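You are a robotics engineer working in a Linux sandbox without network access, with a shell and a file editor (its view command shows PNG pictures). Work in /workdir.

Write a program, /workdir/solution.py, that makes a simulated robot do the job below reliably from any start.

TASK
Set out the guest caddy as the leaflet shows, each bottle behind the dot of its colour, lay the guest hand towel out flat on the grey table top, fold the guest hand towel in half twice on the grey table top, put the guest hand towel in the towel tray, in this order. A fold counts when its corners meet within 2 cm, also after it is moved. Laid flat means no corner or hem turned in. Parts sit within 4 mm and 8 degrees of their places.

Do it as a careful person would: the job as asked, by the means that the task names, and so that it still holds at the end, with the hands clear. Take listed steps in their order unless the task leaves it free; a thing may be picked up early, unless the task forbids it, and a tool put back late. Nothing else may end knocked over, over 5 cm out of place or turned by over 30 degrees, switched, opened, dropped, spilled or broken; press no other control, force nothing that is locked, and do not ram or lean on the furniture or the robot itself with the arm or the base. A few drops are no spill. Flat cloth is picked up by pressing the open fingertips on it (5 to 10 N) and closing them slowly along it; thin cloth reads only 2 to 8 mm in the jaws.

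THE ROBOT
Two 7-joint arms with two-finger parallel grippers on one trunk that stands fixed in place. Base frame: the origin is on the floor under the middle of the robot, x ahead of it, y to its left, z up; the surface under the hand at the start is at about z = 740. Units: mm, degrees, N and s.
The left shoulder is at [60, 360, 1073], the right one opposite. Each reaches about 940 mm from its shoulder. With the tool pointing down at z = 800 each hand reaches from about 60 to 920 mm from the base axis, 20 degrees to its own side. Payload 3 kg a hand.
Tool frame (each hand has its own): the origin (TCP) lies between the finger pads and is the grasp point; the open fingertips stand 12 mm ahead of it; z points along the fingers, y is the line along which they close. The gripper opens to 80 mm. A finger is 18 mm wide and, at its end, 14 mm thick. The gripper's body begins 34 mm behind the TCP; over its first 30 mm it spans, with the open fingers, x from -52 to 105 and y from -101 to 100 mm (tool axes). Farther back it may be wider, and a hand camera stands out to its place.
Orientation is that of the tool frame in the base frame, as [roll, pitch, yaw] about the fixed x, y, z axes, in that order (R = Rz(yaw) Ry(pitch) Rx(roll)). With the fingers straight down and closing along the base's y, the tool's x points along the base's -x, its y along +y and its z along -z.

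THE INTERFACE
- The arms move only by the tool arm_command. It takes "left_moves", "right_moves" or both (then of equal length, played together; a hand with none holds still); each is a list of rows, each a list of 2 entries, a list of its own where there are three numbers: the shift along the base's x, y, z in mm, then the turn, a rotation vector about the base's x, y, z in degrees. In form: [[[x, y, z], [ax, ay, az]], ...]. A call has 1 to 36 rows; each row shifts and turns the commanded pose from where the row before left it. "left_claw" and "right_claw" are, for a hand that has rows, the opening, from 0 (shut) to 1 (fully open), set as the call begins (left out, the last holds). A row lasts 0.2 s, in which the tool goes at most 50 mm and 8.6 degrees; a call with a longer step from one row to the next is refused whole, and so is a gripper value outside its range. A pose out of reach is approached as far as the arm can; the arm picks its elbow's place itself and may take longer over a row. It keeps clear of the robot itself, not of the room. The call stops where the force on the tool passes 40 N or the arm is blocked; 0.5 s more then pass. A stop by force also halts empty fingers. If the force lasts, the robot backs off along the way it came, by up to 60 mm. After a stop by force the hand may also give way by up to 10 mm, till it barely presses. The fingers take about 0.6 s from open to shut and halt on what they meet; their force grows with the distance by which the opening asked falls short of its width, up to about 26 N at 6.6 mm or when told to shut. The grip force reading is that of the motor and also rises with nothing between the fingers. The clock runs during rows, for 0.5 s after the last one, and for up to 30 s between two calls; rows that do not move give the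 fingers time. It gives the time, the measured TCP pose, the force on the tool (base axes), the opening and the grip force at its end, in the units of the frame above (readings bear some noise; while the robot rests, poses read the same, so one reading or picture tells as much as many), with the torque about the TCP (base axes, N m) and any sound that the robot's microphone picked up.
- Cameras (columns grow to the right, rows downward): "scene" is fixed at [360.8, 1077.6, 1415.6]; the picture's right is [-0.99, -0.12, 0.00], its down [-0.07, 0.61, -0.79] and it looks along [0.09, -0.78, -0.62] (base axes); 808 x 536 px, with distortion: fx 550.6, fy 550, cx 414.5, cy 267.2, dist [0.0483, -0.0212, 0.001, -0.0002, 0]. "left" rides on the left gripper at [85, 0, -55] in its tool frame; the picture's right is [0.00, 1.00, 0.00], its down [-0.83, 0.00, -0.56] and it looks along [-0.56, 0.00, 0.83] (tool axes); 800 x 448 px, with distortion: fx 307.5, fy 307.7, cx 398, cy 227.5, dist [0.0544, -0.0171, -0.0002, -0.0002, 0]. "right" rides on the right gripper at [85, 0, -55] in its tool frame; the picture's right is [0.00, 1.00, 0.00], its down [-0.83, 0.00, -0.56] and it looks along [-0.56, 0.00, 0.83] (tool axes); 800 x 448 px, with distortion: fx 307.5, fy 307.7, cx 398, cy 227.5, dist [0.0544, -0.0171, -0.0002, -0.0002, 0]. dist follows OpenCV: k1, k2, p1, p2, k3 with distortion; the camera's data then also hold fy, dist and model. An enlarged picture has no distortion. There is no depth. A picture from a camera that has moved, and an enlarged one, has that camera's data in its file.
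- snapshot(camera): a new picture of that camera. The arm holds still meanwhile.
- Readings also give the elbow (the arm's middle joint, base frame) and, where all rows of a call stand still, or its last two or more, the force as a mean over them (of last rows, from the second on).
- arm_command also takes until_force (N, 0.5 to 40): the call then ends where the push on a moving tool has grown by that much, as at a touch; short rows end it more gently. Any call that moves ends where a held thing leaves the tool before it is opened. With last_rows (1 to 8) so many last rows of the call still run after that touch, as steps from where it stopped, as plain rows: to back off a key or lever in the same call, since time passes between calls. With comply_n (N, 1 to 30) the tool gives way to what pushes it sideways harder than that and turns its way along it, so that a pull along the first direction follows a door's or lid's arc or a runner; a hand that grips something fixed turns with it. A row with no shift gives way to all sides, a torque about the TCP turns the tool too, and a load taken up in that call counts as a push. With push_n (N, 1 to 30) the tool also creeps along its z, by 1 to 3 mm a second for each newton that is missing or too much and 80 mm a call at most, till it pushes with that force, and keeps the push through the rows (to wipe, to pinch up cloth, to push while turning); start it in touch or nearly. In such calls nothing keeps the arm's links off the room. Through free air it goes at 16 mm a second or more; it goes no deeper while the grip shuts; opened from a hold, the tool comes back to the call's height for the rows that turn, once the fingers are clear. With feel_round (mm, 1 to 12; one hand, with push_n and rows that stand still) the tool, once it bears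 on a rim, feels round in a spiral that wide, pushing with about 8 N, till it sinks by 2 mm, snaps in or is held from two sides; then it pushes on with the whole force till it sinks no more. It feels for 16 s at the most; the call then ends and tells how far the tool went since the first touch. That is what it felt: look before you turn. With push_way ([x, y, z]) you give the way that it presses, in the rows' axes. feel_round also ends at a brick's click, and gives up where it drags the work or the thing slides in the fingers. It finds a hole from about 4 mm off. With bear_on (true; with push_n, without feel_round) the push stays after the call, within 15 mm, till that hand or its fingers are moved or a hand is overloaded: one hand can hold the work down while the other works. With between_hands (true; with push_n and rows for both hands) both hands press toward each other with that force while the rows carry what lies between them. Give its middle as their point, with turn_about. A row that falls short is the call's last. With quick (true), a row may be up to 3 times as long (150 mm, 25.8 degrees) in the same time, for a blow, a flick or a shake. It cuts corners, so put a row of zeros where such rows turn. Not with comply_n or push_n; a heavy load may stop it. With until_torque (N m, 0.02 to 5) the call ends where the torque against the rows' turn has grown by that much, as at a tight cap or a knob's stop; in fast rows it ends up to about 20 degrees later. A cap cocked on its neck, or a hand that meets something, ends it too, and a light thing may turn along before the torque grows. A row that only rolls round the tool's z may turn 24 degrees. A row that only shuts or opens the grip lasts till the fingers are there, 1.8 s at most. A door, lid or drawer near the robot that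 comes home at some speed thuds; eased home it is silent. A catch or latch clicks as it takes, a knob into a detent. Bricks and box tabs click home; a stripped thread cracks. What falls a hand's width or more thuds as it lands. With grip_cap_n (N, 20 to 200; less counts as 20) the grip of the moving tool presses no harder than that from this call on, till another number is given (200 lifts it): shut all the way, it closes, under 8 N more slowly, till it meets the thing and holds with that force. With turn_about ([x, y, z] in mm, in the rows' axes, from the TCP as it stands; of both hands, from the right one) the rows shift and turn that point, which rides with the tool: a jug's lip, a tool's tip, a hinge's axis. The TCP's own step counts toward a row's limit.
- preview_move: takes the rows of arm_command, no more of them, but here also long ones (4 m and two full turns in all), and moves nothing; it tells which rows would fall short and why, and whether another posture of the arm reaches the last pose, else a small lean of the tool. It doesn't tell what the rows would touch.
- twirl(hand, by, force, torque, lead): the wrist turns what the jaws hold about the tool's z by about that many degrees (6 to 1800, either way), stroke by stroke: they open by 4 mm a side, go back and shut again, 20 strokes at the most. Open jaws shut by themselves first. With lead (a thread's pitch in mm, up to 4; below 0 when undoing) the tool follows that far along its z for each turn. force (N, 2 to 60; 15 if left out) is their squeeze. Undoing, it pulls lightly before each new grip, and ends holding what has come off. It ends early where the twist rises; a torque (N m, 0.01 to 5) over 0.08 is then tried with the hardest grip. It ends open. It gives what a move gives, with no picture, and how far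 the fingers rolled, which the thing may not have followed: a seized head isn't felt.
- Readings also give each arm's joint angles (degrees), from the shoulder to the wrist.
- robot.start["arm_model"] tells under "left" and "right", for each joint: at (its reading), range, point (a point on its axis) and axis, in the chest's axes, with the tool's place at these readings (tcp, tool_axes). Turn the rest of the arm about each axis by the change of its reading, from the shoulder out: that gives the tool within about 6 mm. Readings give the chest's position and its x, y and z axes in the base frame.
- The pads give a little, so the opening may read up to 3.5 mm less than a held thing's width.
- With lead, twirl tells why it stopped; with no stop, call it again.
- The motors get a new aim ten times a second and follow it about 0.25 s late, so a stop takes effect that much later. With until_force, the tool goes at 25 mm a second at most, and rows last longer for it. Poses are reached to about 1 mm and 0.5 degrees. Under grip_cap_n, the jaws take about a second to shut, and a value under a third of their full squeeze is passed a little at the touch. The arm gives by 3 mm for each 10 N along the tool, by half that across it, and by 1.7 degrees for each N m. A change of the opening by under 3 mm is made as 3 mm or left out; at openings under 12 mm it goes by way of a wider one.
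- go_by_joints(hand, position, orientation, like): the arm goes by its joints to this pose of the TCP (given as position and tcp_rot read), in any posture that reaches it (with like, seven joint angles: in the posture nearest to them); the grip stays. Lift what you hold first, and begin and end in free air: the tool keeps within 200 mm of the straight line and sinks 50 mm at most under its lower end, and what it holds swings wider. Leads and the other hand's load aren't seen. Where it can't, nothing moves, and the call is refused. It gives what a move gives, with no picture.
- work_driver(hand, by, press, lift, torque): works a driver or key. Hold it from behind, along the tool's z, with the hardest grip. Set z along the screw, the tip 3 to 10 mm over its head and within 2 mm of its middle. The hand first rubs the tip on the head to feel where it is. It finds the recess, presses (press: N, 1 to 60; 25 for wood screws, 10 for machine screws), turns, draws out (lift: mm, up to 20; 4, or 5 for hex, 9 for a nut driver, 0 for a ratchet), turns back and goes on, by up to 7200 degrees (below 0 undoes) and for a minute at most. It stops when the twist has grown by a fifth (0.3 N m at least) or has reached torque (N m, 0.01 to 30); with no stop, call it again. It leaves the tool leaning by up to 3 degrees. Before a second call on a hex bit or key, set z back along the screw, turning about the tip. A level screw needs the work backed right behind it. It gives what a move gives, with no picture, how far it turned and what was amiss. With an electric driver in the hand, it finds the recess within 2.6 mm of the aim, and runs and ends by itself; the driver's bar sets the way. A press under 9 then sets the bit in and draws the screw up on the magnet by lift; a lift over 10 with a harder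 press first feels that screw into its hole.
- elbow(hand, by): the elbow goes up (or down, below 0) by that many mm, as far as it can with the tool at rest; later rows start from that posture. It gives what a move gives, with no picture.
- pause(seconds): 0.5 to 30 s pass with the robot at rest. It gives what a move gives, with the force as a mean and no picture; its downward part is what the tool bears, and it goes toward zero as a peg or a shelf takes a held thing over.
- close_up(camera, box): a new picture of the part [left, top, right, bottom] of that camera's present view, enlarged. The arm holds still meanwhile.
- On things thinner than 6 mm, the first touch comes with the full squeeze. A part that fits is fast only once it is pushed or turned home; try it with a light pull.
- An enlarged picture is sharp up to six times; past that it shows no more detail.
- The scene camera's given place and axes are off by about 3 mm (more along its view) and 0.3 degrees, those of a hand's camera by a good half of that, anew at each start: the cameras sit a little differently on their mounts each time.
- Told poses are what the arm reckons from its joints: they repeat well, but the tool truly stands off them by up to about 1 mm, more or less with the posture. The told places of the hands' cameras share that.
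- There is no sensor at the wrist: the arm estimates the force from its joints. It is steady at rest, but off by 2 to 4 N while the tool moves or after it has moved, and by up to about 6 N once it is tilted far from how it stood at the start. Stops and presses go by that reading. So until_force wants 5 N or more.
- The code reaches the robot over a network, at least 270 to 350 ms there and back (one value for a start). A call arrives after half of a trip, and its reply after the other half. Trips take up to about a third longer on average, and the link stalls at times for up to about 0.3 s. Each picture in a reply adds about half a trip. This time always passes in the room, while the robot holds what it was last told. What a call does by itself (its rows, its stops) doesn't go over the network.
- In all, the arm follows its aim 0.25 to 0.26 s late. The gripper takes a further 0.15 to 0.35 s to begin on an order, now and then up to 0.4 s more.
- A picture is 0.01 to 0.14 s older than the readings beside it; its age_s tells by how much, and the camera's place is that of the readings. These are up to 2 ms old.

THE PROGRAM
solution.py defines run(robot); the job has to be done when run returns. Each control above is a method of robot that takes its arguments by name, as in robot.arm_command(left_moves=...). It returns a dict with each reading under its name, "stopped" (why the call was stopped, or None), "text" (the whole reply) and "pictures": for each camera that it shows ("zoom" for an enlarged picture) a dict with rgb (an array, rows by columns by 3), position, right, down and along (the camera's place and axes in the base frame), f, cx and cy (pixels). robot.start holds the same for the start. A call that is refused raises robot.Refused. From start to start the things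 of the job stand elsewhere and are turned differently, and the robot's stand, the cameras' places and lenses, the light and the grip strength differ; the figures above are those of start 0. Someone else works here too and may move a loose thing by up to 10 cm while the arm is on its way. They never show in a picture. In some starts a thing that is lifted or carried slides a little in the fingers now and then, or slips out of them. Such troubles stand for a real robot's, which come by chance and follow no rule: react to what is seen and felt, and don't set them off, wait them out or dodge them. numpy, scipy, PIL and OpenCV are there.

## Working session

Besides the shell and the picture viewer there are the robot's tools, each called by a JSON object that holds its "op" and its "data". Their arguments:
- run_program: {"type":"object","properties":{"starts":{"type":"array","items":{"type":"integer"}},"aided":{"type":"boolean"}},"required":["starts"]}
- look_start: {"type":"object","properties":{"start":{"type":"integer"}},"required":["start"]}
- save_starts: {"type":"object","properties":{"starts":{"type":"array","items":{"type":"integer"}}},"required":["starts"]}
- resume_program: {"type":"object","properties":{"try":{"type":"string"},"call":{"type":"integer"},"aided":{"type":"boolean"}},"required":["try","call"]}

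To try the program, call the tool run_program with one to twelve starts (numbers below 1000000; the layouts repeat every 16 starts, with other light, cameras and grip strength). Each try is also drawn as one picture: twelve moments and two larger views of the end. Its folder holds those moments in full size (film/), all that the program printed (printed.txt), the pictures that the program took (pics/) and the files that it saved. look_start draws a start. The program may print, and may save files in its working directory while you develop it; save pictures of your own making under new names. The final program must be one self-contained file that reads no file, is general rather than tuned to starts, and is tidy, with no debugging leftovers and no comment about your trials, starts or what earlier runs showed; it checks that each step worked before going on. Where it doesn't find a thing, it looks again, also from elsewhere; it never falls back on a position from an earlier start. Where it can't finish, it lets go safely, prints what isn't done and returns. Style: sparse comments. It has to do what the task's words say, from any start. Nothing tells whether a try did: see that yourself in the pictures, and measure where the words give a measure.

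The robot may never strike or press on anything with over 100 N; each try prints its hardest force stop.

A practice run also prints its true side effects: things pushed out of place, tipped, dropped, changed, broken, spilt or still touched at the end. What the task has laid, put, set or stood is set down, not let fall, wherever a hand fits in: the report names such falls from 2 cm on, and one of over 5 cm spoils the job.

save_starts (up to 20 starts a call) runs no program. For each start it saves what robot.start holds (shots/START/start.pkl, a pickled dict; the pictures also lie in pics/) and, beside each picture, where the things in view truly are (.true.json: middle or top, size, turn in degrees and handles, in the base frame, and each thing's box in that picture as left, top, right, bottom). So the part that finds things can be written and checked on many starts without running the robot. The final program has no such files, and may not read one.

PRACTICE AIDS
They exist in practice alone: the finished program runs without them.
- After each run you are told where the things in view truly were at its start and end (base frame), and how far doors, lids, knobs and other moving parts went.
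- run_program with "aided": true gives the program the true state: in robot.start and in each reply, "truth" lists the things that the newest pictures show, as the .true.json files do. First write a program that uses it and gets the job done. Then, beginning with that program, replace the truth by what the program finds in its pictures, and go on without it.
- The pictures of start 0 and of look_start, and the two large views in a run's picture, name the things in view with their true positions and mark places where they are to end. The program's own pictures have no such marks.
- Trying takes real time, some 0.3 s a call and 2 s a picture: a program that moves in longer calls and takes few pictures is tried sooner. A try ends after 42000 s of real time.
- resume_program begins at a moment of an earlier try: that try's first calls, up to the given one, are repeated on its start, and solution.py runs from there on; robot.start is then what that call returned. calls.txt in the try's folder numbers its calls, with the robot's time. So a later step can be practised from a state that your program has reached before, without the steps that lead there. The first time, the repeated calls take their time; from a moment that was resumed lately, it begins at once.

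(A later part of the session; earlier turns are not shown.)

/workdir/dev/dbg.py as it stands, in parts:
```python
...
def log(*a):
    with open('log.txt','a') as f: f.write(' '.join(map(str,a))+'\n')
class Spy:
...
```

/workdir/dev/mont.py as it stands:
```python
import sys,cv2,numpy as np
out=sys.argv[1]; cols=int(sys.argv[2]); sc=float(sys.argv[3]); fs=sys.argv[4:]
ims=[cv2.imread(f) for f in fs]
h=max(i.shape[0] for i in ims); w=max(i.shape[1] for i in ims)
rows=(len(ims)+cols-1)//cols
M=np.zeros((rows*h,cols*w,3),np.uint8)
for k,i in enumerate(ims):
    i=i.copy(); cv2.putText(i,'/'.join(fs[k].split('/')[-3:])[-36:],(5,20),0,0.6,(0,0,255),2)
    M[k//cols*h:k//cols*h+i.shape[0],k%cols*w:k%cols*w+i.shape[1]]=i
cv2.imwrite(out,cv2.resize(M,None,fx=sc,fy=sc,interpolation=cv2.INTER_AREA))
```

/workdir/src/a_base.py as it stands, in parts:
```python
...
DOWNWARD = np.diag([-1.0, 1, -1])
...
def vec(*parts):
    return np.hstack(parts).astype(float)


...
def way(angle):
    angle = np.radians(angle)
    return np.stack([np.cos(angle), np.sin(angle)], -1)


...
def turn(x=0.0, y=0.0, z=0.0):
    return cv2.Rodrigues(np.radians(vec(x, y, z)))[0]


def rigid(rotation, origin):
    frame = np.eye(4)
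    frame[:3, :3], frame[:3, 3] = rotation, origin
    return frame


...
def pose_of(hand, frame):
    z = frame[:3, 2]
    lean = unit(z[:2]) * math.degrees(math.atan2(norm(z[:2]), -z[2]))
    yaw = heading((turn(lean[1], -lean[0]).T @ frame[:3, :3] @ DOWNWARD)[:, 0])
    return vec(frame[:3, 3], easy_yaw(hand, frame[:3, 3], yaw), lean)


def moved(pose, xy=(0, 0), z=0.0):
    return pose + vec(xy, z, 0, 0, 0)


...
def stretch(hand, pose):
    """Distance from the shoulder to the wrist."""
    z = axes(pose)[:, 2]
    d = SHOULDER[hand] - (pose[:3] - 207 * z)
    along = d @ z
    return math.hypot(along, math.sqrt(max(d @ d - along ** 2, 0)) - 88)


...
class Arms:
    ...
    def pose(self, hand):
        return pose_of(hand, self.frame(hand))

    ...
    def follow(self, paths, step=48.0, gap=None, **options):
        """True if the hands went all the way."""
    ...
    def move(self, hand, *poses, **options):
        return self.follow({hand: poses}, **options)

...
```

```bash
cd /workdir; cat runs/014_start1/log.txt | cut -c1-230; for s in 0 2 3 4 5 6 9 12 13 14 15; do echo == $s; grep -hE "NOPLAN|MOVED|feel|brush grip|unseen|REFUS|SHORT|left" runs/014_start$s/log.txt | grep -v "^caddy" | cut -c1-110; done
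```

```text
caddy {'name': 'guest caddy', 'centre': [692.0, -360.0, 757.0], 'size': [250.0, 134.0, 34.0], 'yaw': -90.0, 'tilt': 0, 'foot_top_z': [740.0, 774.0]} {'name': 'caddy leaflet', 'centre': [922.0, -384.0, 873.0], 'size': [420.0, 193.0
calib [ 734.2 -398.4  932.7  -60.   -10.    17.3] 0.0 0.0
calib [ 763.9 -341.1  929.2   20.   -22.6   -8.2] inf 0.0
calib [ 696.8 -318.4  932.7  110.     6.8  -18.8] 0.0 0.0
brush grip 120
PLAN guest shampoo bottle right 0.2 [ 536. -304.  808.  103.    0.    0.] [ 728.5 -262.   814.   105.     0.     0. ]
 grip 27.7 29.3 18.9 [-0.3  0.  -0.2 -0.2 -0.  -0. ]
 over 36.2 29.3 [-0.3 -0.4 -0.1  0.1  0.2  0.1] [-0.5 -1. ] [780.0, 872.0] 0 -74.0
  STOP 23 38.9 stopped in row 6 (right hand): the force on the tool changed by as much as was asked; the commanded pose now lies on the row's line, as far along as the tool go
 down 38.9 off [2.5 1.7] [-0.6  0.3 26.4 -0.4 -0.1 -0.2] [0.6, -0.4, -0.4]
 feel 57.9 [ 0.7  3.4 -1.  -1.7 -0.5 -0.3] [-8.6, 0.9, 10.4] t: 57.9 | left_position: [330.1, 680.1, 1080.1] | left_tcp_rot: [179.9, 0.0, -169.9] | left_contact_force: [-0.3, -0.3, 1.4] | left_mean force: [-0.4, 0.02, 1.73] | left
 END 64.3 guest shampoo bottle [0.5 1. ] [748.0, 840.0] 0 -66.0 caddy [692.0, -358.0, 757.0] -90.0
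PLAN guest conditioner bottle right 0.1 [ 527. -399.  808.  106.    0.    0.] [ 728.5 -306.   814.   105.     0.     0. ]
 grip 78.8 28.6 18.5 [ 0.4 -0.2 -0.4  0.4  0.3  0.3]
 over 88.8 28.6 [ 0.1  0.  -0.2  0.2 -0.1 -0. ] [-0.5  0. ] [780.0, 873.0] 1 -120.0
  STOP 45 91.4 stopped in row 6 (right hand): the force on the tool changed by as much as was asked; the commanded pose now lies on the row's line, as far along as the tool go
 down 91.4 off [-2.4  1.8] [ 0.1 -0.1 27.4  0.2 -0.2 -0.1] [1.1, 1.3, -0.2]
  STOP 46 98.6 stopped in row 2 (right hand): it sank and bears again, or is held from two sides; the commanded pose is now the measured one
 feel 98.6 [ 3.1  0.8  1.2  0.3  0.5 -0.2] [1.6, -0.4, 0.9] t: 98.6 | left_position: [330.7, 680.1, 1080.0] | left_tcp_rot: [179.9, 0.0, -169.9] | left_contact_force: [0.0, -0.3, 1.3] | left_mean force: [0.23, -0.25, 1.36] | left_
 END 103.3 guest conditioner bottle [-0.5  2. ] [748.0, 840.0] 0 -120.0 caddy [692.0, -358.0, 757.0] -90.0
PLAN guest lotion bottle right 0.0 [ 709. -120.  808.  105.    0.    0.] [ 728.5 -350.   814.   105.     0.     0. ]
 grip 116.8 28.6 19.1 [-0.2  0.   0.5  0.2  0.2 -0.1]
 over 124.0 28.6 [ 0.1 -0.2  0.3 -0.1  0.  -0.1] [-0.5  0. ] [780.0, 872.0] 0 60.0
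  STOP 65 127.9 stopped in row 11 (right hand): the force on the tool changed by as much as was asked; the commanded pose now lies on the row's line, as far along as the tool g
 down 127.9 off [-0.  0.] [-0.1  0.1  2.3 -0.1  0.  -0.1] [1.8, 1.0, 0.9]
 END 132.5 guest lotion bottle [-0.5  1. ] [748.0, 840.0] 0 60.0 caddy [692.0, -358.0, 757.0] -90.0
PLAN guest beaker right 0.1 [ 669. -528.  812.  102.    0.    0.] [ 722. -406.  818.  105.    0.    0.]
 grip 145.0 50.0 19.0 [-0.5 -0.1 -0.4 -0.1  0.1 -0.6]
 over 149.4 50.0 [-0.1  0.  -0.1  0.3  0.   0.2] [0. 0.] [779.0, 865.0] 1 -90.0
  STOP 82 153.2 stopped in row 11 (right hand): the force on the tool changed by as much as was asked; the commanded pose now lies on the row's line, as far along as the tool g
 down 153.2 off [-0.5  1.4] [ 0.1  0.3  1.8 -0.2 -0.3 -0.2] [1.3, 1.6, 1.1]
 END 157.9 guest beaker [-1.  2.] [748.0, 833.0] 0 -90.0 caddy [692.0, -358.0, 757.0] -90.0
PLAN guest toothbrush right 30.4 [ 473.5 -389.9  758.    94.    -1.7   24.9] [ 728.2 -461.5  866.    90.     0.   -65. ]
 grip 169.3 9.1 18.7 [-0.2  0.3 -0.1  0.  -0.2 -0.1]
 over 180.9 9.1 [ 0.4  0.2 -0.3  0.2  0.2 -0.1] [-0.2  4.5] [780.0, 948.0] 1 -75.0
  STOP 100 184.8 stopped in row 11 (right hand): the force on the tool changed by as much as was asked; the commanded pose now lies on the row's line, as far along as the tool g
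 down 184.8 off [ 2.9 -0.6] [-0.1 -0.   2.1 -0.7 -0.4  0.3] [1.4, 1.7, 2.7]
 END 189.8 guest toothbrush [-0.2 10.5] [748.0, 916.0] 4 -76.0 caddy [692.0, -358.0, 757.0] -90.0
PLAN guest soap dish right 43.6 [ 513.2 -120.5  761.9  -16.     9.6   -2.8] [ 653.3 -253.2  767.9    0.    10.     0. ]
 grip 206.8 3.5 23.6 [ 0.3 -0.7 -0.6  0.  -0.3  0.4]
 over 215.5 3.5 [-0.  -0.1  0.3  0.3  0.  -0.3] [-0.4  0.7] [766.0, 783.0] 0 -90.0
  STOP 120 218.8 stopped in row 8 (right hand): the force on the tool changed by as much as was asked; the commanded pose now lies on the row's line, as far along as the tool go
 down 218.8 off [0. 0.] [0.1 0.  1.6 0.3 0.3 0.1] [0.6, 0.5, 1.0]
 END 223.8 guest soap dish [0.6 0.7] [748.0, 764.0] 0 -90.0 caddy [692.0, -358.0, 757.0] -90.0
NOPLAN guest soap 0
== 0
brush grip 150
NOPLAN guest toothbrush 0
 feel 166.5 [-0.3 -2.1  1.8 -0.1 -0.1 -0.6] [0.3, 0.0, 1.8] t: 166.5 | left_position: [329.9, 680.2, 1080.0] |
NOPLAN guest soap 0
== 2
brush grip 120
 feel 47.2 [ 0.9  0.9  2.1  0.1  0.2 -0.3] [1.7, -0.2, 1.0] t: 47.2 | left_position: [331.3, 679.6, 1080.5] | 
 feel 125.4 [-5.   1.4 -1.   1.3  0.4  0. ] [0.4, -8.1, 8.1] t: 125.4 | left_position: [331.2, 679.7, 1080.6] 
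 feel 232.4 [-1.9 -1.6  1.9  0.3  0.  -0.3] [1.6, -1.7, -0.2] t: 232.4 | left_position: [331.4, 679.6, 1080.4]
NOPLAN guest soap 0
== 3
brush grip 120
NOPLAN guest toothbrush 0
 feel 175.9 [ 1.6 -2.5  2.1 -0.1 -0.  -0.3] [1.7, 1.1, 2.5] t: 175.9 | left_position: [329.6, 680.9, 1079.8] |
NOPLAN guest soap 0
== 4
brush grip 120
 feel 111.7 [ 3.7 -1.5  0.8 -0.6  0.3 -0.2] [0.7, -0.7, -0.8] t: 111.7 | left_position: [331.0, 679.4, 1080.7]
 feel 194.7 [-3.2  2.2  0.6 -0.1 -0.3 -0.2] [-0.7, -0.5, 6.6] t: 194.7 | left_position: [330.8, 679.4, 1080.7]
 feel 240.9 [-0.6  0.  11.1 -1.1  0.1 -0.1] [0.4, -1.1, 4.0] t: 240.9 | left_position: [330.8, 679.5, 1080.5] 
NOPLAN guest soap 0
== 5
brush grip 150
 feel 52.0 [ 4.4 -2.  24.5 -0.5  0.6  0.3] [-0.5, 1.8, 7.1] t: 52.0 | left_position: [330.0, 680.5, 1080.0] | 
 feel 146.7 [ 4.2  2.8 -1.1  0.9  0.1  0.3] [-1.3, 0.6, 2.3] t: 146.7 | left_position: [330.1, 680.4, 1080.0] 
 feel 216.2 [ 0.7  0.3  2.6 -0.1 -0.3 -0.5] [0.0, -2.7, 2.3] t: 216.2 | left_position: [329.8, 680.5, 1080.2] 
NOPLAN guest soap 0
== 6
brush grip 120
 feel 54.9 [ 5.1 -2.5 23.3 -0.   0.2  0.4] [-2.2, -1.1, 6.3] t: 54.9 | left_position: [330.4, 679.9, 1080.6] |
 feel 149.0 [3.8 3.  1.6 0.3 0.6 0.2] [-0.7, -0.6, 0.9] t: 149.0 | left_position: [330.6, 679.7, 1080.5] | lef
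 feel 224.0 [ -0.8 -10.    0.   -0.2   0.1  -0.1] [-0.4, -2.4, 7.1] t: 224.0 | left_position: [330.4, 679.8, 1
NOPLAN guest soap 0
== 9
brush grip 150
 feel 43.6 [-0.3 -0.   1.7 -0.  -0.   0.1] [0.6, -0.2, 2.6] t: 43.6 | left_position: [331.7, 679.0, 1080.0] | 
 feel 172.6 [-1.5 -5.1 25.5 -0.3  0.4 -0.1] [4.2, -0.3, 5.1] t: 172.6 | left_position: [331.2, 679.1, 1080.2] 
 feel 210.5 [-0.6 -1.8  1.4  0.2  0.1 -0.2] [0.5, 0.1, 0.4] t: 210.5 | left_position: [331.3, 679.0, 1080.3] |
NOPLAN guest soap 0
== 12
brush grip 150
NOPLAN guest toothbrush 0
 feel 165.7 [ 1.9  0.1 -0.2  0.1 -1.2 -0.3] [0.9, 0.0, -0.5] t: 165.7 | left_position: [330.5, 680.8, 1080.6] 
NOPLAN guest soap 0
== 13
brush grip 150
 feel 70.7 [ 0.5 -0.6  2.1  0.3 -0.4 -0.2] [0.2, 0.7, 0.8] t: 70.7 | left_position: [329.7, 680.5, 1080.3] | l
 feel 103.9 [ 3.1 -0.1  1.6  0.3  0.3 -0.1] [-0.1, -0.3, -0.1] t: 103.9 | left_position: [329.8, 680.5, 1080.4
NOPLAN guest toothbrush 0
NOPLAN guest soap 0
== 14
brush grip 150
NOPLAN guest toothbrush 0
 feel 163.3 [ 1.7 -2.7  5.9 -0.  -0.  -0.4] [-0.7, 1.9, 2.8] t: 163.3 | left_position: [329.7, 680.2, 1080.1] 
NOPLAN guest soap 0
== 15
brush grip 120
NOPLAN guest toothbrush 0
  STOP 94 145.7 stopped in row 4 (right hand): the held thing left the tool; the commanded pose is now the mea
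```

```bash
cd /workdir; for s in 5 9 6 15; do echo == $s; grep -A7 -E "PLAN guest (toothbrush|soap)" runs/014_start$s/log.txt | grep -v STOP | cut -c1-120; done; grep -h " over" runs/014_start*/log.txt | awk '{print}' | cut -c1-100 | grep -v "\] 0 " | head -30; python dev/mont.py dev/a.png 4 0.6 $(ls runs/014_start5/pics/*.png | tail -n +4)
```

```text
== 5
PLAN guest toothbrush right 5.1 [ 439. -640.  758.   90.   -0.   15.] [ 728.2 -661.5  896.    90.     0.   -75. ]
 grip 165.7 10.4 19.2 [ 0.1 -0.6  0.2  0.4 -0.1 -0.1]
 over 175.8 10.4 [ 0.2  0.   0.6 -0.1  0.  -0. ] [-0.2  2.5] [779.0, 948.0] 1 -87.0
 down 179.6 off [-1.9  2.3] [-0.2  0.1  3.1  0.1 -0.  -0.2] [0.7, -2.4, 1.0]
 END 184.8 guest toothbrush [-1.2  3.5] [748.0, 916.0] 1 -88.0 caddy [691.0, -560.0, 757.0] -90.0
PLAN guest soap dish right 63.4 [ 430.9 -397.6  762.9   42.    14.9   13.4] [ 651.3 -453.2  768.9   -0.    20.     0. ]
 grip 202.0 3.6 18.5 [ 0.  -0.2  0.1  0.1 -0.4  0.1]
 over 210.8 3.6 [-0.1 -0.7  0.2 -0.2  0.2  0.3] [-0.4  0.7] [763.0, 782.0] 2 -90.0
 down 213.5 off [0. 0.] [ 0.7  0.8  9.1 -0.1 -0.  -0. ] [-0.1, -2.4, 0.3]
 feel 216.2 [ 0.7  0.3  2.6 -0.1 -0.3 -0.5] [0.0, -2.7, 2.3] t: 216.2 | left_position: [329.8, 680.5, 1080.2] | left_tcp
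 END 221.0 guest soap dish [0.6 0.7] [748.0, 764.0] 0 -90.0 caddy [691.0, -560.0, 757.0] -90.0
NOPLAN guest soap 0
== 9
PLAN guest toothbrush right 17.0 [ 368.5 -445.   758.    80.     4.3   24.6] [ 678.2 -461.5  896.    90.     0.   -65. ]
 grip 142.4 10.7 18.8 [ 0.1 -0.5  0.2  0.  -0.   0. ]
 over 152.6 10.4 [0.2 0.2 0.1 0.  0.1 0.1] [0.8 4.5] [781.0, 949.0] 1 -86.0
 down 155.0 off [0.4 3. ] [ 0.4 -0.2 27.4  0.   0.1  0.2] [-0.5, -0.5, 0.7]
 feel 172.6 [-1.5 -5.1 25.5 -0.3  0.4 -0.1] [4.2, -0.3, 5.1] t: 172.6 | left_position: [331.2, 679.1, 1080.2] | left_tcp
 END 178.8 guest toothbrush [ 11.8 -90.5] [737.0, 795.0] 104 91.0 caddy [642.0, -360.0, 757.0] -90.0
PLAN guest soap dish right 40.5 [ 453.3 -280.2  760.5   11.     0.     0. ] [ 605.4 -253.2  766.5   -0.     0.     0. ]
 grip 195.2 3.4 22.8 [-0.5  0.6 -0.3  0.   0.  -0. ]
 over 203.4 3.4 [ 0.2  0.6  0.5  0.1 -0.3  0.1] [0.6 0.7] [766.0, 783.0] 0 -90.0
 down 206.1 off [0. 0.] [ 0.   0.5  7.5 -0.2  0.2  0.3] [-0.8, -0.7, 0.5]
 feel 210.5 [-0.6 -1.8  1.4  0.2  0.1 -0.2] [0.5, 0.1, 0.4] t: 210.5 | left_position: [331.3, 679.0, 1080.3] | left_tcp_
 END 215.2 guest soap dish [-0.4 -1.3] [748.0, 764.0] 0 -90.0 caddy [642.0, -360.0, 757.0] -90.0
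NOPLAN guest soap 0
== 6
PLAN guest toothbrush right 30.4 [ 465.  -404.6  758.    98.    -3.5   24.8] [ 728.2 -461.5  866.    90.     0.   -65. ]
 grip 166.1 9.0 21.6 [ 0.4  0.3 -0.3  0.3 -0.4  0.2]
 over 175.8 9.2 [0.2 0.8 0.5 0.1 0.1 0.1] [-0.2 -3.5] [780.0, 948.0] 14 -75.0
 down 179.5 off [ 0. -0.] [-0.7 -0.5 -1.8  0.   0.   0.1] [-0.8, -3.7, 0.8]
 END 184.2 guest toothbrush [-2.2 -7.5] [734.0, 858.0] 49 -90.0 caddy [693.0, -359.0, 757.0] -91.0
PLAN guest soap dish right 38.5 [ 464.7 -198.2  760.5   96.     0.     0. ] [ 655.4 -253.2  766.5   -0.     0.     0. ]
 grip 197.1 3.7 22.0 [ 0.6  0.1 -0.1  0.2 -0.1  0.3]
 over 206.8 3.7 [-0.2  0.1  0.  -0.2  0.3  0.1] [-0.4  0.7] [766.0, 782.0] 0 90.0
 down 209.6 off [0. 0.] [ 0.3  0.1  7.6 -0.2 -0.1 -0.2] [-0.1, -2.6, 0.1]
 feel 224.0 [ -0.8 -10.    0.   -0.2   0.1  -0.1] [-0.4, -2.4, 7.1] t: 224.0 | left_position: [330.4, 679.8, 1080.5] | l
 END 230.4 guest soap dish [-1.4 -9.3] [748.0, 764.0] 0 90.0 caddy [689.0, -368.0, 757.0] -90.0
NOPLAN guest soap 0
== 15
NOPLAN guest toothbrush 0
PLAN guest soap dish right 43.4 [420.2 -59.5 761.9  -6.    9.9  -1. ] [ 603.3 -203.2  767.9    0.    10.     0. ]
 grip 142.8 3.5 22.9 [ 0.4 -0.3  0.  -0.  -0.  -0.1]
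 over 150.5 0.0 [-0.3 -0.5 -0.3 -0.1  0.   0.4] [-187.4  175.7] [740.0, 756.0] 0 -100.0
 down 153.8 off [0. 0.] [ 0.1  0.7 -0.5 -0.  -0.  -0.2] [1.5, 1.5, 1.1]
 END 158.5 guest soap dish [-187.4  175.7] [740.0, 756.0] 0 -100.0 caddy [642.0, -310.0, 757.0] -90.0
PLAN guest soap right 8.8 [ 489.  -342.5  767.4   14.     9.7    2.4] [ 603.3 -243.7  776.4    0.    10.     0. ]
 grip 170.2 65.5 17.9 [ 0.4  0.2 -0.2  0.   0.2  0. ]
 over 178.2 65.5 [-0.2 -0.2  0.2  0.1 -0.1  0. ] [-1.4  0.7] [769.0, 792.0] 0 90.0
 down 181.6 off [0. 0.] [ 0.1 -0.2 -1.4  0.1  0.4  0. ] [1.4, 0.4, 1.1]
 END 186.1 guest soap [-0.4  0.7] [748.0, 770.0] 0 90.0 caddy [642.0, -310.0, 757.0] -90.0
 over 36.6 29.4 [-0.2 -0.1  0.  -0.   0.3  0.2] [0.5 0. ] [780.0, 873.0] 1 -105.0
 over 67.2 29.4 [ 0.3 -0.1  0.3 -0.  -0.1 -0.1] [0.5 0. ] [780.0, 872.0] 1 -90.0
 over 128.9 50.2 [ 0.3  0.5 -0.1 -0.1 -0.3 -0.4] [0. 0.] [780.0, 866.0] 1 75.0
 over 159.0 3.4 [-0.4 -0.2  0.6  0.1 -0.   0. ] [-0.4  0.7] [766.0, 783.0] 1 -90.0
 over 88.8 28.6 [ 0.1  0.  -0.2  0.2 -0.1 -0. ] [-0.5  0. ] [780.0, 873.0] 1 -120.0
 over 149.4 50.0 [-0.1  0.  -0.1  0.3  0.   0.2] [0. 0.] [779.0, 865.0] 1 -90.0
 over 180.9 9.1 [ 0.4  0.2 -0.3  0.2  0.2 -0.1] [-0.2  4.5] [780.0, 948.0] 1 -75.0
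 over 152.5 3.7 [ 0.4  0.2  0.1 -0.2 -0.1  0.4] [-0.4  0.7] [766.0, 783.0] 1 90.0
 over 64.2 28.6 [ 0.2 -0.2 -0.2 -0.1  0.1 -0.3] [0.5 0. ] [780.0, 872.0] 1 75.0
 over 33.4 29.4 [ 0.7  0.   0.5 -0.2  0.2 -0.1] [0.5 1. ] [780.0, 873.0] 1 -15.0
 over 155.8 3.1 [-0.6  0.1 -0.3  0.2 -0.   0. ] [-0.4  1.7] [754.0, 779.0] 5 90.0
 over 90.0 29.3 [ 0.5  0.4  0.  -0.2  0.1 -0.2] [0.5 0. ] [780.0, 872.0] 1 -75.0
 over 39.8 29.3 [ 0.4  0.   0.2 -0.3  0.4  0. ] [0.5 0. ] [779.0, 872.0] 1 -71.0
 over 73.2 28.7 [ 0.2  0.1  0.3 -0.   0.1  0.1] [0.5 0. ] [780.0, 872.0] 1 -75.0
 over 103.6 29.3 [-0.1  0.3  0.4  0.   0.1 -0.1] [0.5 0. ] [781.0, 873.0] 1 150.0
 over 188.8 9.0 [ 0.2  0.3  0.5  0.3  0.6 -0.3] [-0.2  3.5] [780.0, 948.0] 2 -75.0
 over 224.6 3.5 [-0.1 -0.2  0.2 -0.1 -0.2  0.1] [-0.4  0.7] [765.0, 782.0] 1 90.0
 over 100.4 28.7 [-0.2  0.2  0.   0.2  0.2 -0.2] [-0.5  0. ] [779.0, 871.0] 1 75.0
 over 129.6 51.9 [-0.5  0.5  0.1  0.  -0.  -0.1] [-1.  0.] [780.0, 865.0] 1 180.0
 over 168.0 3.4 [-0.7  0.  -0.3 -0.2 -0.2  0.3] [-0.4  0.7] [764.0, 782.0] 1 90.0
 over 173.1 9.0 [-0.9  0.2  0.1 -0.3  0.3 -0.1] [-1.2  4.5] [779.0, 948.0] 1 -75.0
 over 232.9 11.4 [-0.2  0.3 -0.5  0.1 -0.1 -0.2] [ 1.6 -0.3] [754.0, 776.0] 6 -85.0
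 over 77.9 29.4 [ 0.1 -0.1  0.2  0.   0.4  0.1] [ 0.5 -1. ] [781.0, 873.0] 1 -45.0
 over 131.3 51.7 [-0.2  0.3  0.5  0.   0.3 -0.1] [0. 0.] [780.0, 866.0] 1 60.0
 over 175.8 10.4 [ 0.2  0.   0.6 -0.1  0.  -0. ] [-0.2  2.5] [779.0, 948.0] 1 -87.0
 over 210.8 3.6 [-0.1 -0.7  0.2 -0.2  0.2  0.3] [-0.4  0.7] [763.0, 782.0] 2 -90.0
 over 34.9 21.6 [ 0.2  0.7  0.1 -0.4 -0.1 -0.3] [-0.5  1. ] [755.0, 848.0] 3 -123.0
 over 175.8 9.2 [0.2 0.8 0.5 0.1 0.1 0.1] [-0.2 -3.5] [780.0, 948.0] 14 -75.0
 over 68.7 29.4 [ 0.3  0.6 -0.1 -0.1  0.3 -0.2] [0.5 1. ] [780.0, 872.0] 1 -105.0
 over 152.6 10.4 [0.2 0.2 0.1 0.  0.1 0.1] [0.8 4.5] [781.0, 949.0] 1 -86.0
```

View /workdir/dev/a.png

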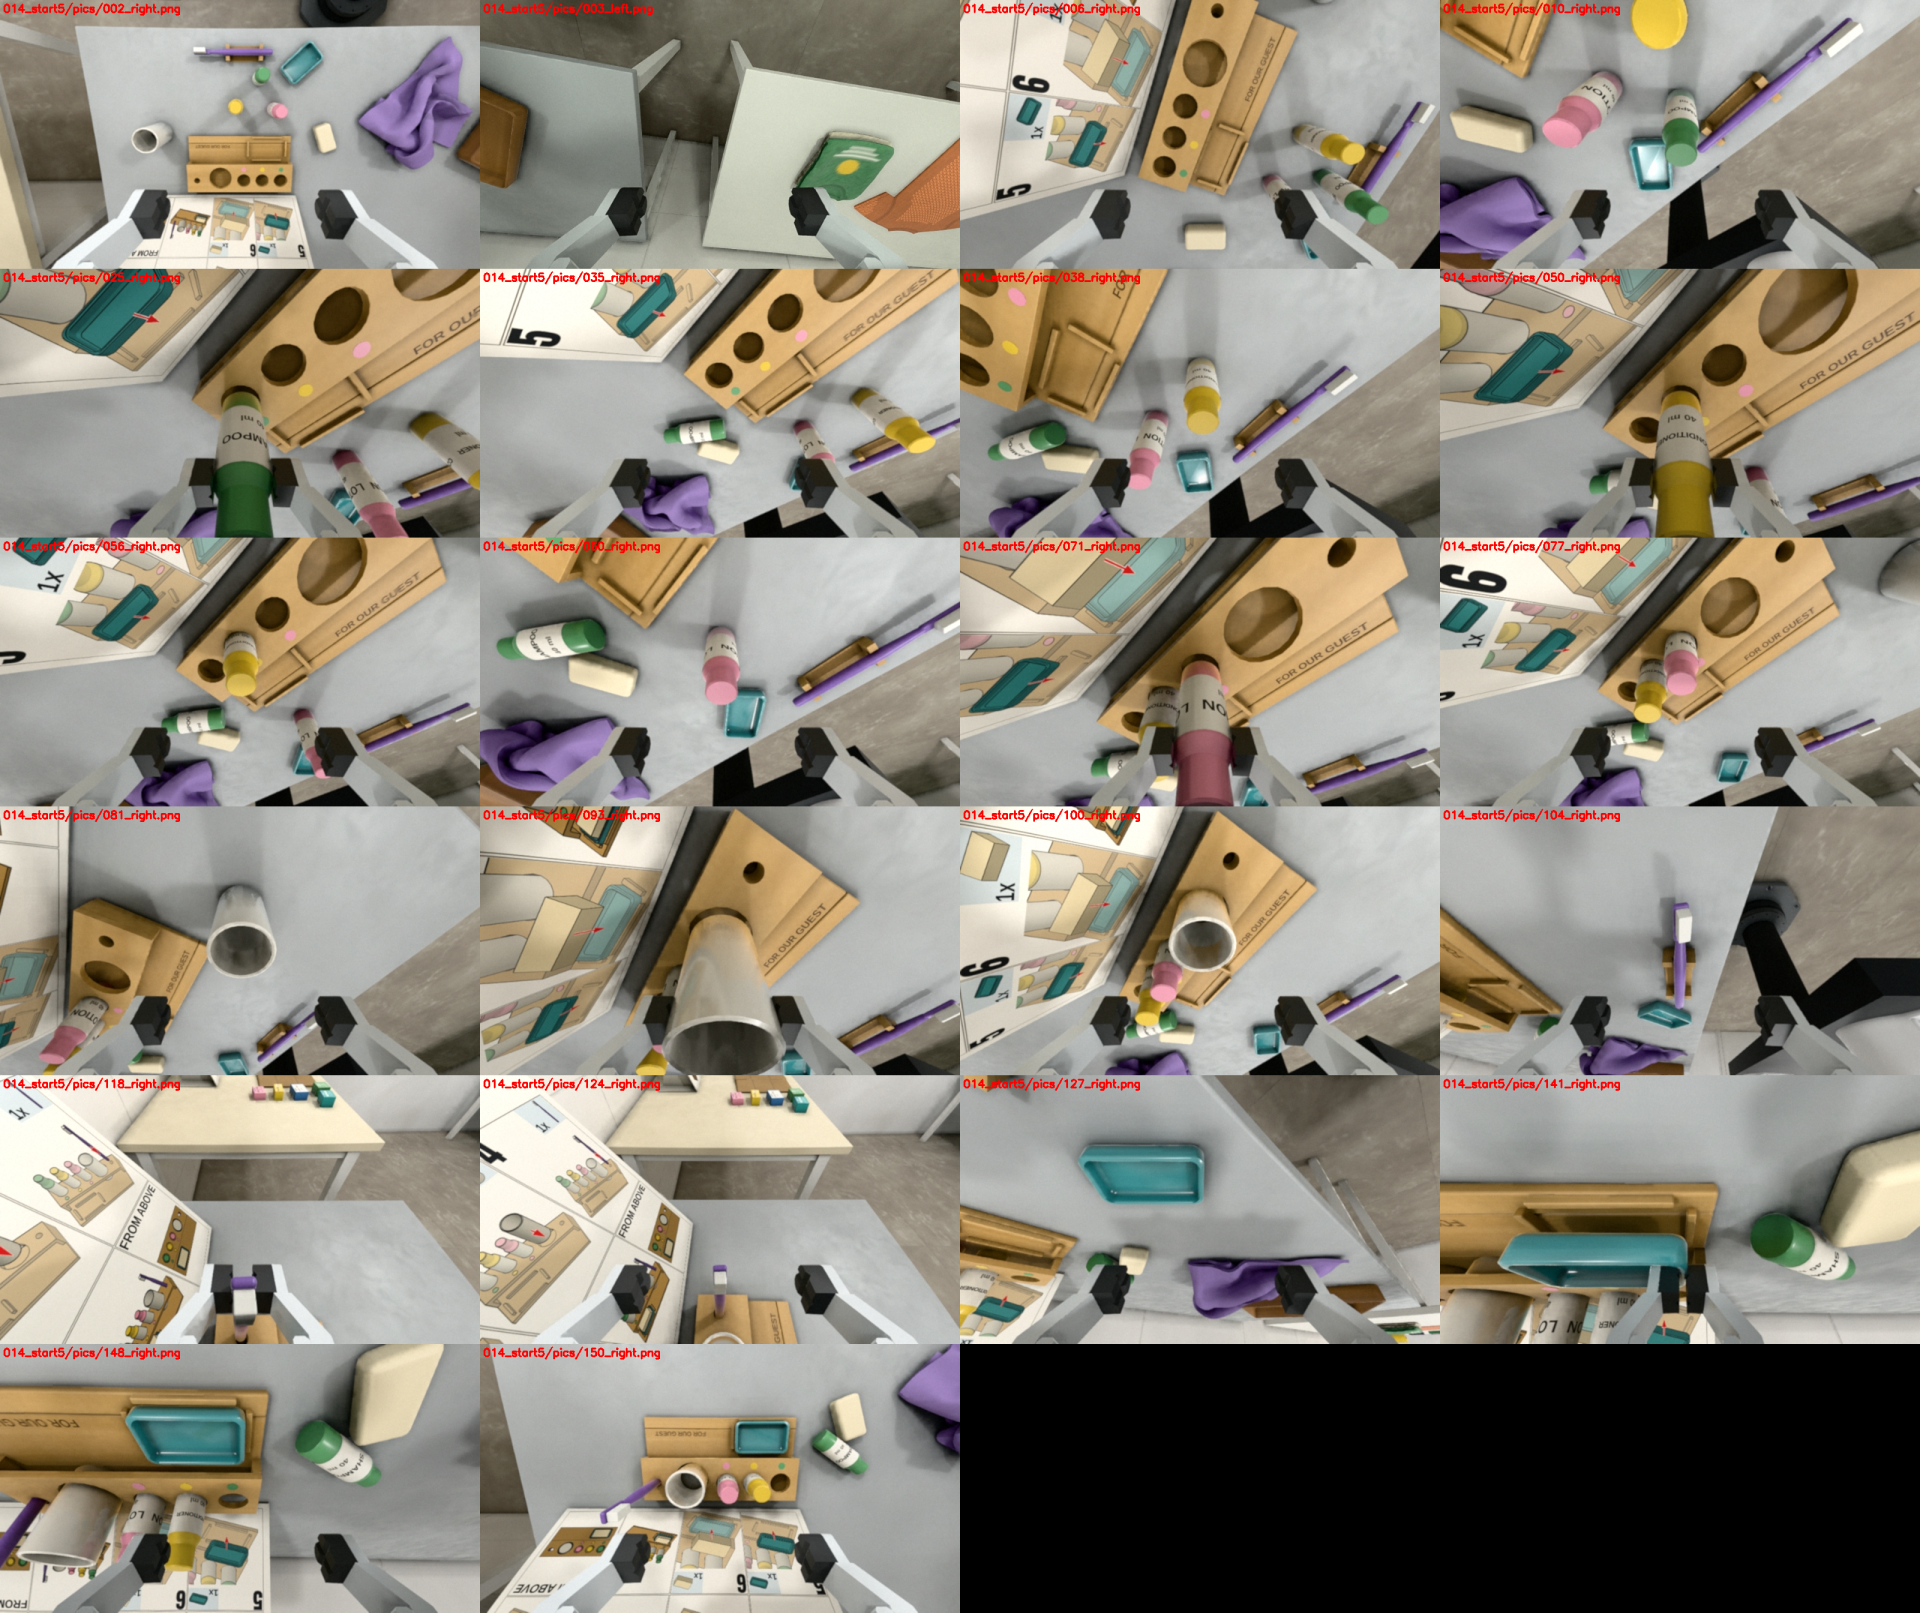

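```bash
cd /workdir; grep -l "left the tool" runs/*/log.txt; grep -hE "grip |over |END|STOP.*left" runs/014_start6/log.txt | cut -c1-120;  grep -E "calls|^ *(9[0-5]) " runs/014_start15/calls.txt | cut -c1-250; ls runs/014_start6/pics/*.png | tr '\n' ' '; P=runs/014_start6/pics; python dev/mont.py dev/a.png 3 0.6 $(ls $P/*.png | sed -n '8,10p;21,22p') $(ls runs/014_start4/pics/*.png | tail -4)
```

```text
runs/007_start11/log.txt
runs/007_start9/log.txt
runs/010_start10/log.txt
runs/010_start6/log.txt
runs/011_start11/log.txt
runs/011_start41/log.txt
runs/011_start59/log.txt
runs/011_start9/log.txt
runs/012_start1/log.txt
runs/013_start105/log.txt
runs/014_start15/log.txt
brush grip 120
 grip 26.7 28.5 22.1 [ 0.5  0.1  0.1 -0.3 -0.1  0.2]
 over 34.9 21.6 [ 0.2  0.7  0.1 -0.4 -0.1 -0.3] [-0.5  1. ] [755.0, 848.0] 3 -123.0
 END 60.8 guest shampoo bottle [ 3.5 -1. ] [748.0, 840.0] 0 -117.0 caddy [693.0, -359.0, 757.0] -91.0
 grip 72.6 29.2 22.1 [-0.7  0.   0.2 -0.2  0.2 -0.3]
 over 80.8 29.0 [ 0.1  0.5 -0.1 -0.1 -0.1 -0.1] [-0.5  1. ] [779.0, 871.0] 0 -65.0
 END 89.1 guest conditioner bottle [0.5 1. ] [748.0, 840.0] 0 -65.0 caddy [693.0, -359.0, 757.0] -91.0
 grip 101.9 29.2 22.2 [ 0.2 -0.3 -0.7  0.  -0.2  0.1]
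 over 110.1 29.2 [ 0.4  0.4 -0.3  0.2 -0.   0.2] [-0.5  0. ] [781.0, 873.0] 0 -120.0
 END 120.1 guest lotion bottle [0.5 0. ] [748.0, 840.0] 0 -120.0 caddy [693.0, -359.0, 757.0] -91.0
 grip 129.7 50.1 22.1 [-0.1  0.3  0.  -0.   0.1  0.1]
 over 138.6 49.9 [-0.2  0.2 -0.1  0.  -0.2 -0. ] [0. 0.] [780.0, 865.0] 0 -135.0
 END 153.5 guest beaker [1. 3.] [748.0, 833.0] 0 -135.0 caddy [693.0, -359.0, 757.0] -91.0
 grip 166.1 9.0 21.6 [ 0.4  0.3 -0.3  0.3 -0.4  0.2]
 over 175.8 9.2 [0.2 0.8 0.5 0.1 0.1 0.1] [-0.2 -3.5] [780.0, 948.0] 14 -75.0
 END 184.2 guest toothbrush [-2.2 -7.5] [734.0, 858.0] 49 -90.0 caddy [693.0, -359.0, 757.0] -91.0
 grip 197.1 3.7 22.0 [ 0.6  0.1 -0.1  0.2 -0.1  0.3]
 over 206.8 3.7 [-0.2  0.1  0.  -0.2  0.3  0.1] [-0.4  0.7] [766.0, 782.0] 0 90.0
 END 230.4 guest soap dish [-1.4 -9.3] [748.0, 764.0] 0 90.0 caddy [689.0, -368.0, 757.0] -90.0
90 139.8 s arm_command
91 141.0 s arm_command
92 142.8 s arm_command
93 144.2 s arm_command
94 145.7 s arm_command
95 148.0 s arm_command
runs/014_start6/pics/000_left.png runs/014_start6/pics/000_right.png runs/014_start6/pics/000_scene.png runs/014_start6/pics/002_right.png runs/014_start6/pics/003_left.png runs/014_start6/pics/006_right.png runs/014_start6/pics/009_right.png runs/014_start6/pics/012_right.png runs/014_start6/pics/027_right.png runs/014_start6/pics/037_right.png runs/014_start6/pics/040_right.png runs/014_start6/pics/053_right.png runs/014_start6/pics/059_right.png runs/014_start6/pics/063_right.png runs/014_start6/pics/078_right.png runs/014_start6/pics/086_right.png runs/014_start6/pics/089_right.png runs/014_start6/pics/100_right.png runs/014_start6/pics/107_right.png runs/014_start6/pics/110_right.png runs/014_start6/pics/125_right.png runs/014_start6/pics/130_right.png runs/014_start6/pics/134_right.png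 runs/014_start6/pics/148_right.png runs/014_start6/pics/156_right.png runs/014_start6/pics/159_right.png 
```

View /workdir/dev/a.png

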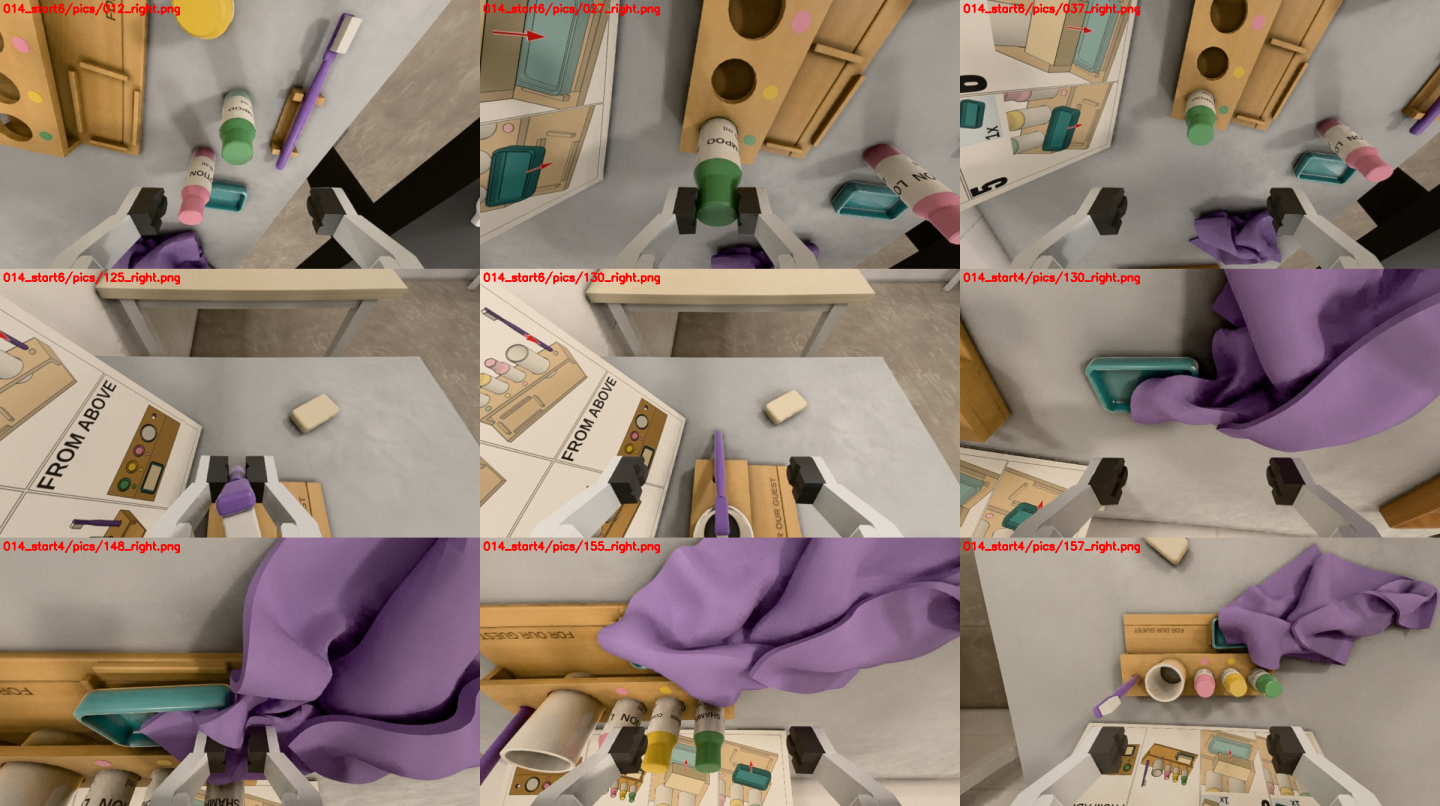

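```bash
cd /workdir; cat > dev/c2.py <<'EOF'
def run(robot):
    robot=Spy(robot); arms=Arms(robot)
    B={0:(327,-206,-6),3:(331,-274,-35),12:(329,-253,-23),13:(235,-243,5),14:(287,-214,0),15:(386,-341,-22)}
    def pick(k,t):
        x,y,yaw=B[k]; e=vec(way(yaw-90),0); F=rigid(np.c_[np.cross((0,0,1),e),(0,0,1),e],vec(x,y,757)-84*e)
        return pose_of('right',F@rigid(turn(x=-(90-t))@turn(z=90)@DOWNWARD,(0,1,150)))
    home=vec(420,-300,950,80,0,10)
    arms.follow({'left':[vec(330,680,1080,10,0,0)],'right':[home]})
    def pv(path):
        rows=arms.rows({'right':path},400,60); return robot._r.preview_move(right_moves=rows['right'])['text']
    def st(tag): log(tag,arms.pose('right'),arms.now['right_joint angles'],arms.now['right_elbow'])
    for e in(0,-60,-60,-80):
        if e: arms.now=robot.elbow(hand='right',by=e)
        st('elbow')
        for k in B:
            q=pick(k,15); log(k,q,round(stretch('right',q)),pv([moved(q,z=60),q])[:330].replace('\n',' '))
    for k in(0,14,3,13):
        q=pick(k,15); ok=arms.move('right',moved(q,z=60),q); st(f'went {k} {ok}'); arms.move('right',moved(q,z=60),home); st('home')
EOF
cat src/a_base.py dev/dbg.py dev/c2.py > solution.py
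```

```text
(no output)
```

{"op": "run_program", "data": {"starts": [5]}}

```text
start 5: the program ran to its end; ended at 39 s after 42 calls; force stops 0; side effects: none; picture: runs/015_start5/film.png
truly, at the start (base frame, mm): guest shampoo bottle middle [492.0, -516.0, 786.0], turned -79.0 degrees; guest conditioner bottle middle [552.0, -568.0, 786.0], turned -55.0 degrees; guest lotion bottle middle [561.0, -480.0, 786.0], turned -120.0 degrees; guest beaker middle [618.0, -748.0, 783.0], turned 58.0 degrees; guest soap dish middle [461.0, -425.0, 748.0], turned -48.0 degrees; guest soap middle [629.0, -357.0, 751.0], turned -159.0 degrees; guest toothbrush middle [439.0, -574.0, 761.0], turned 0.0 degrees; guest hand towel middle [586.0, -165.0, 762.0], its own corners [[618.0, -229.0, 743.0], [684.0, -155.0, 743.0], [655.0, -57.0, 743.0], [412.0, -122.0, 750.0]], 31% lying open; grey table top top [738.0, -200.0, 740.0], turned -90.0 degrees; towel tray top [592.0, 119.0, 746.0], turned -115.0 degrees; toothbrush rest middle [440.0, -550.0, 749.0], turned -90.0 degrees; towel tray middle [592.0, 119.0, 757.0], turned -115.0 degrees
truly, at the end (base frame, mm): guest shampoo bottle middle [492.0, -516.0, 786.0], turned -79.0 degrees; guest conditioner bottle middle [552.0, -568.0, 786.0], turned -55.0 degrees; guest lotion bottle middle [561.0, -480.0, 786.0], turned -120.0 degrees; guest beaker middle [618.0, -748.0, 783.0], turned 58.0 degrees; guest soap dish middle [461.0, -425.0, 748.0], turned -48.0 degrees; guest soap middle [629.0, -357.0, 751.0], turned -159.0 degrees; guest toothbrush middle [439.0, -574.0, 761.0], turned 0.0 degrees; guest hand towel middle [586.0, -165.0, 762.0], its own corners [[618.0, -229.0, 743.0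], [684.0, -155.0, 743.0], [655.0, -57.0, 743.0], [412.0, -122.0, 750.0]], 31% lying open; grey table top top [738.0, -200.0, 740.0], turned -90.0 degrees; towel tray top [592.0, 119.0, 746.0], turned -115.0 degrees; toothbrush rest middle [440.0, -550.0, 749.0], turned -90.0 degrees
```

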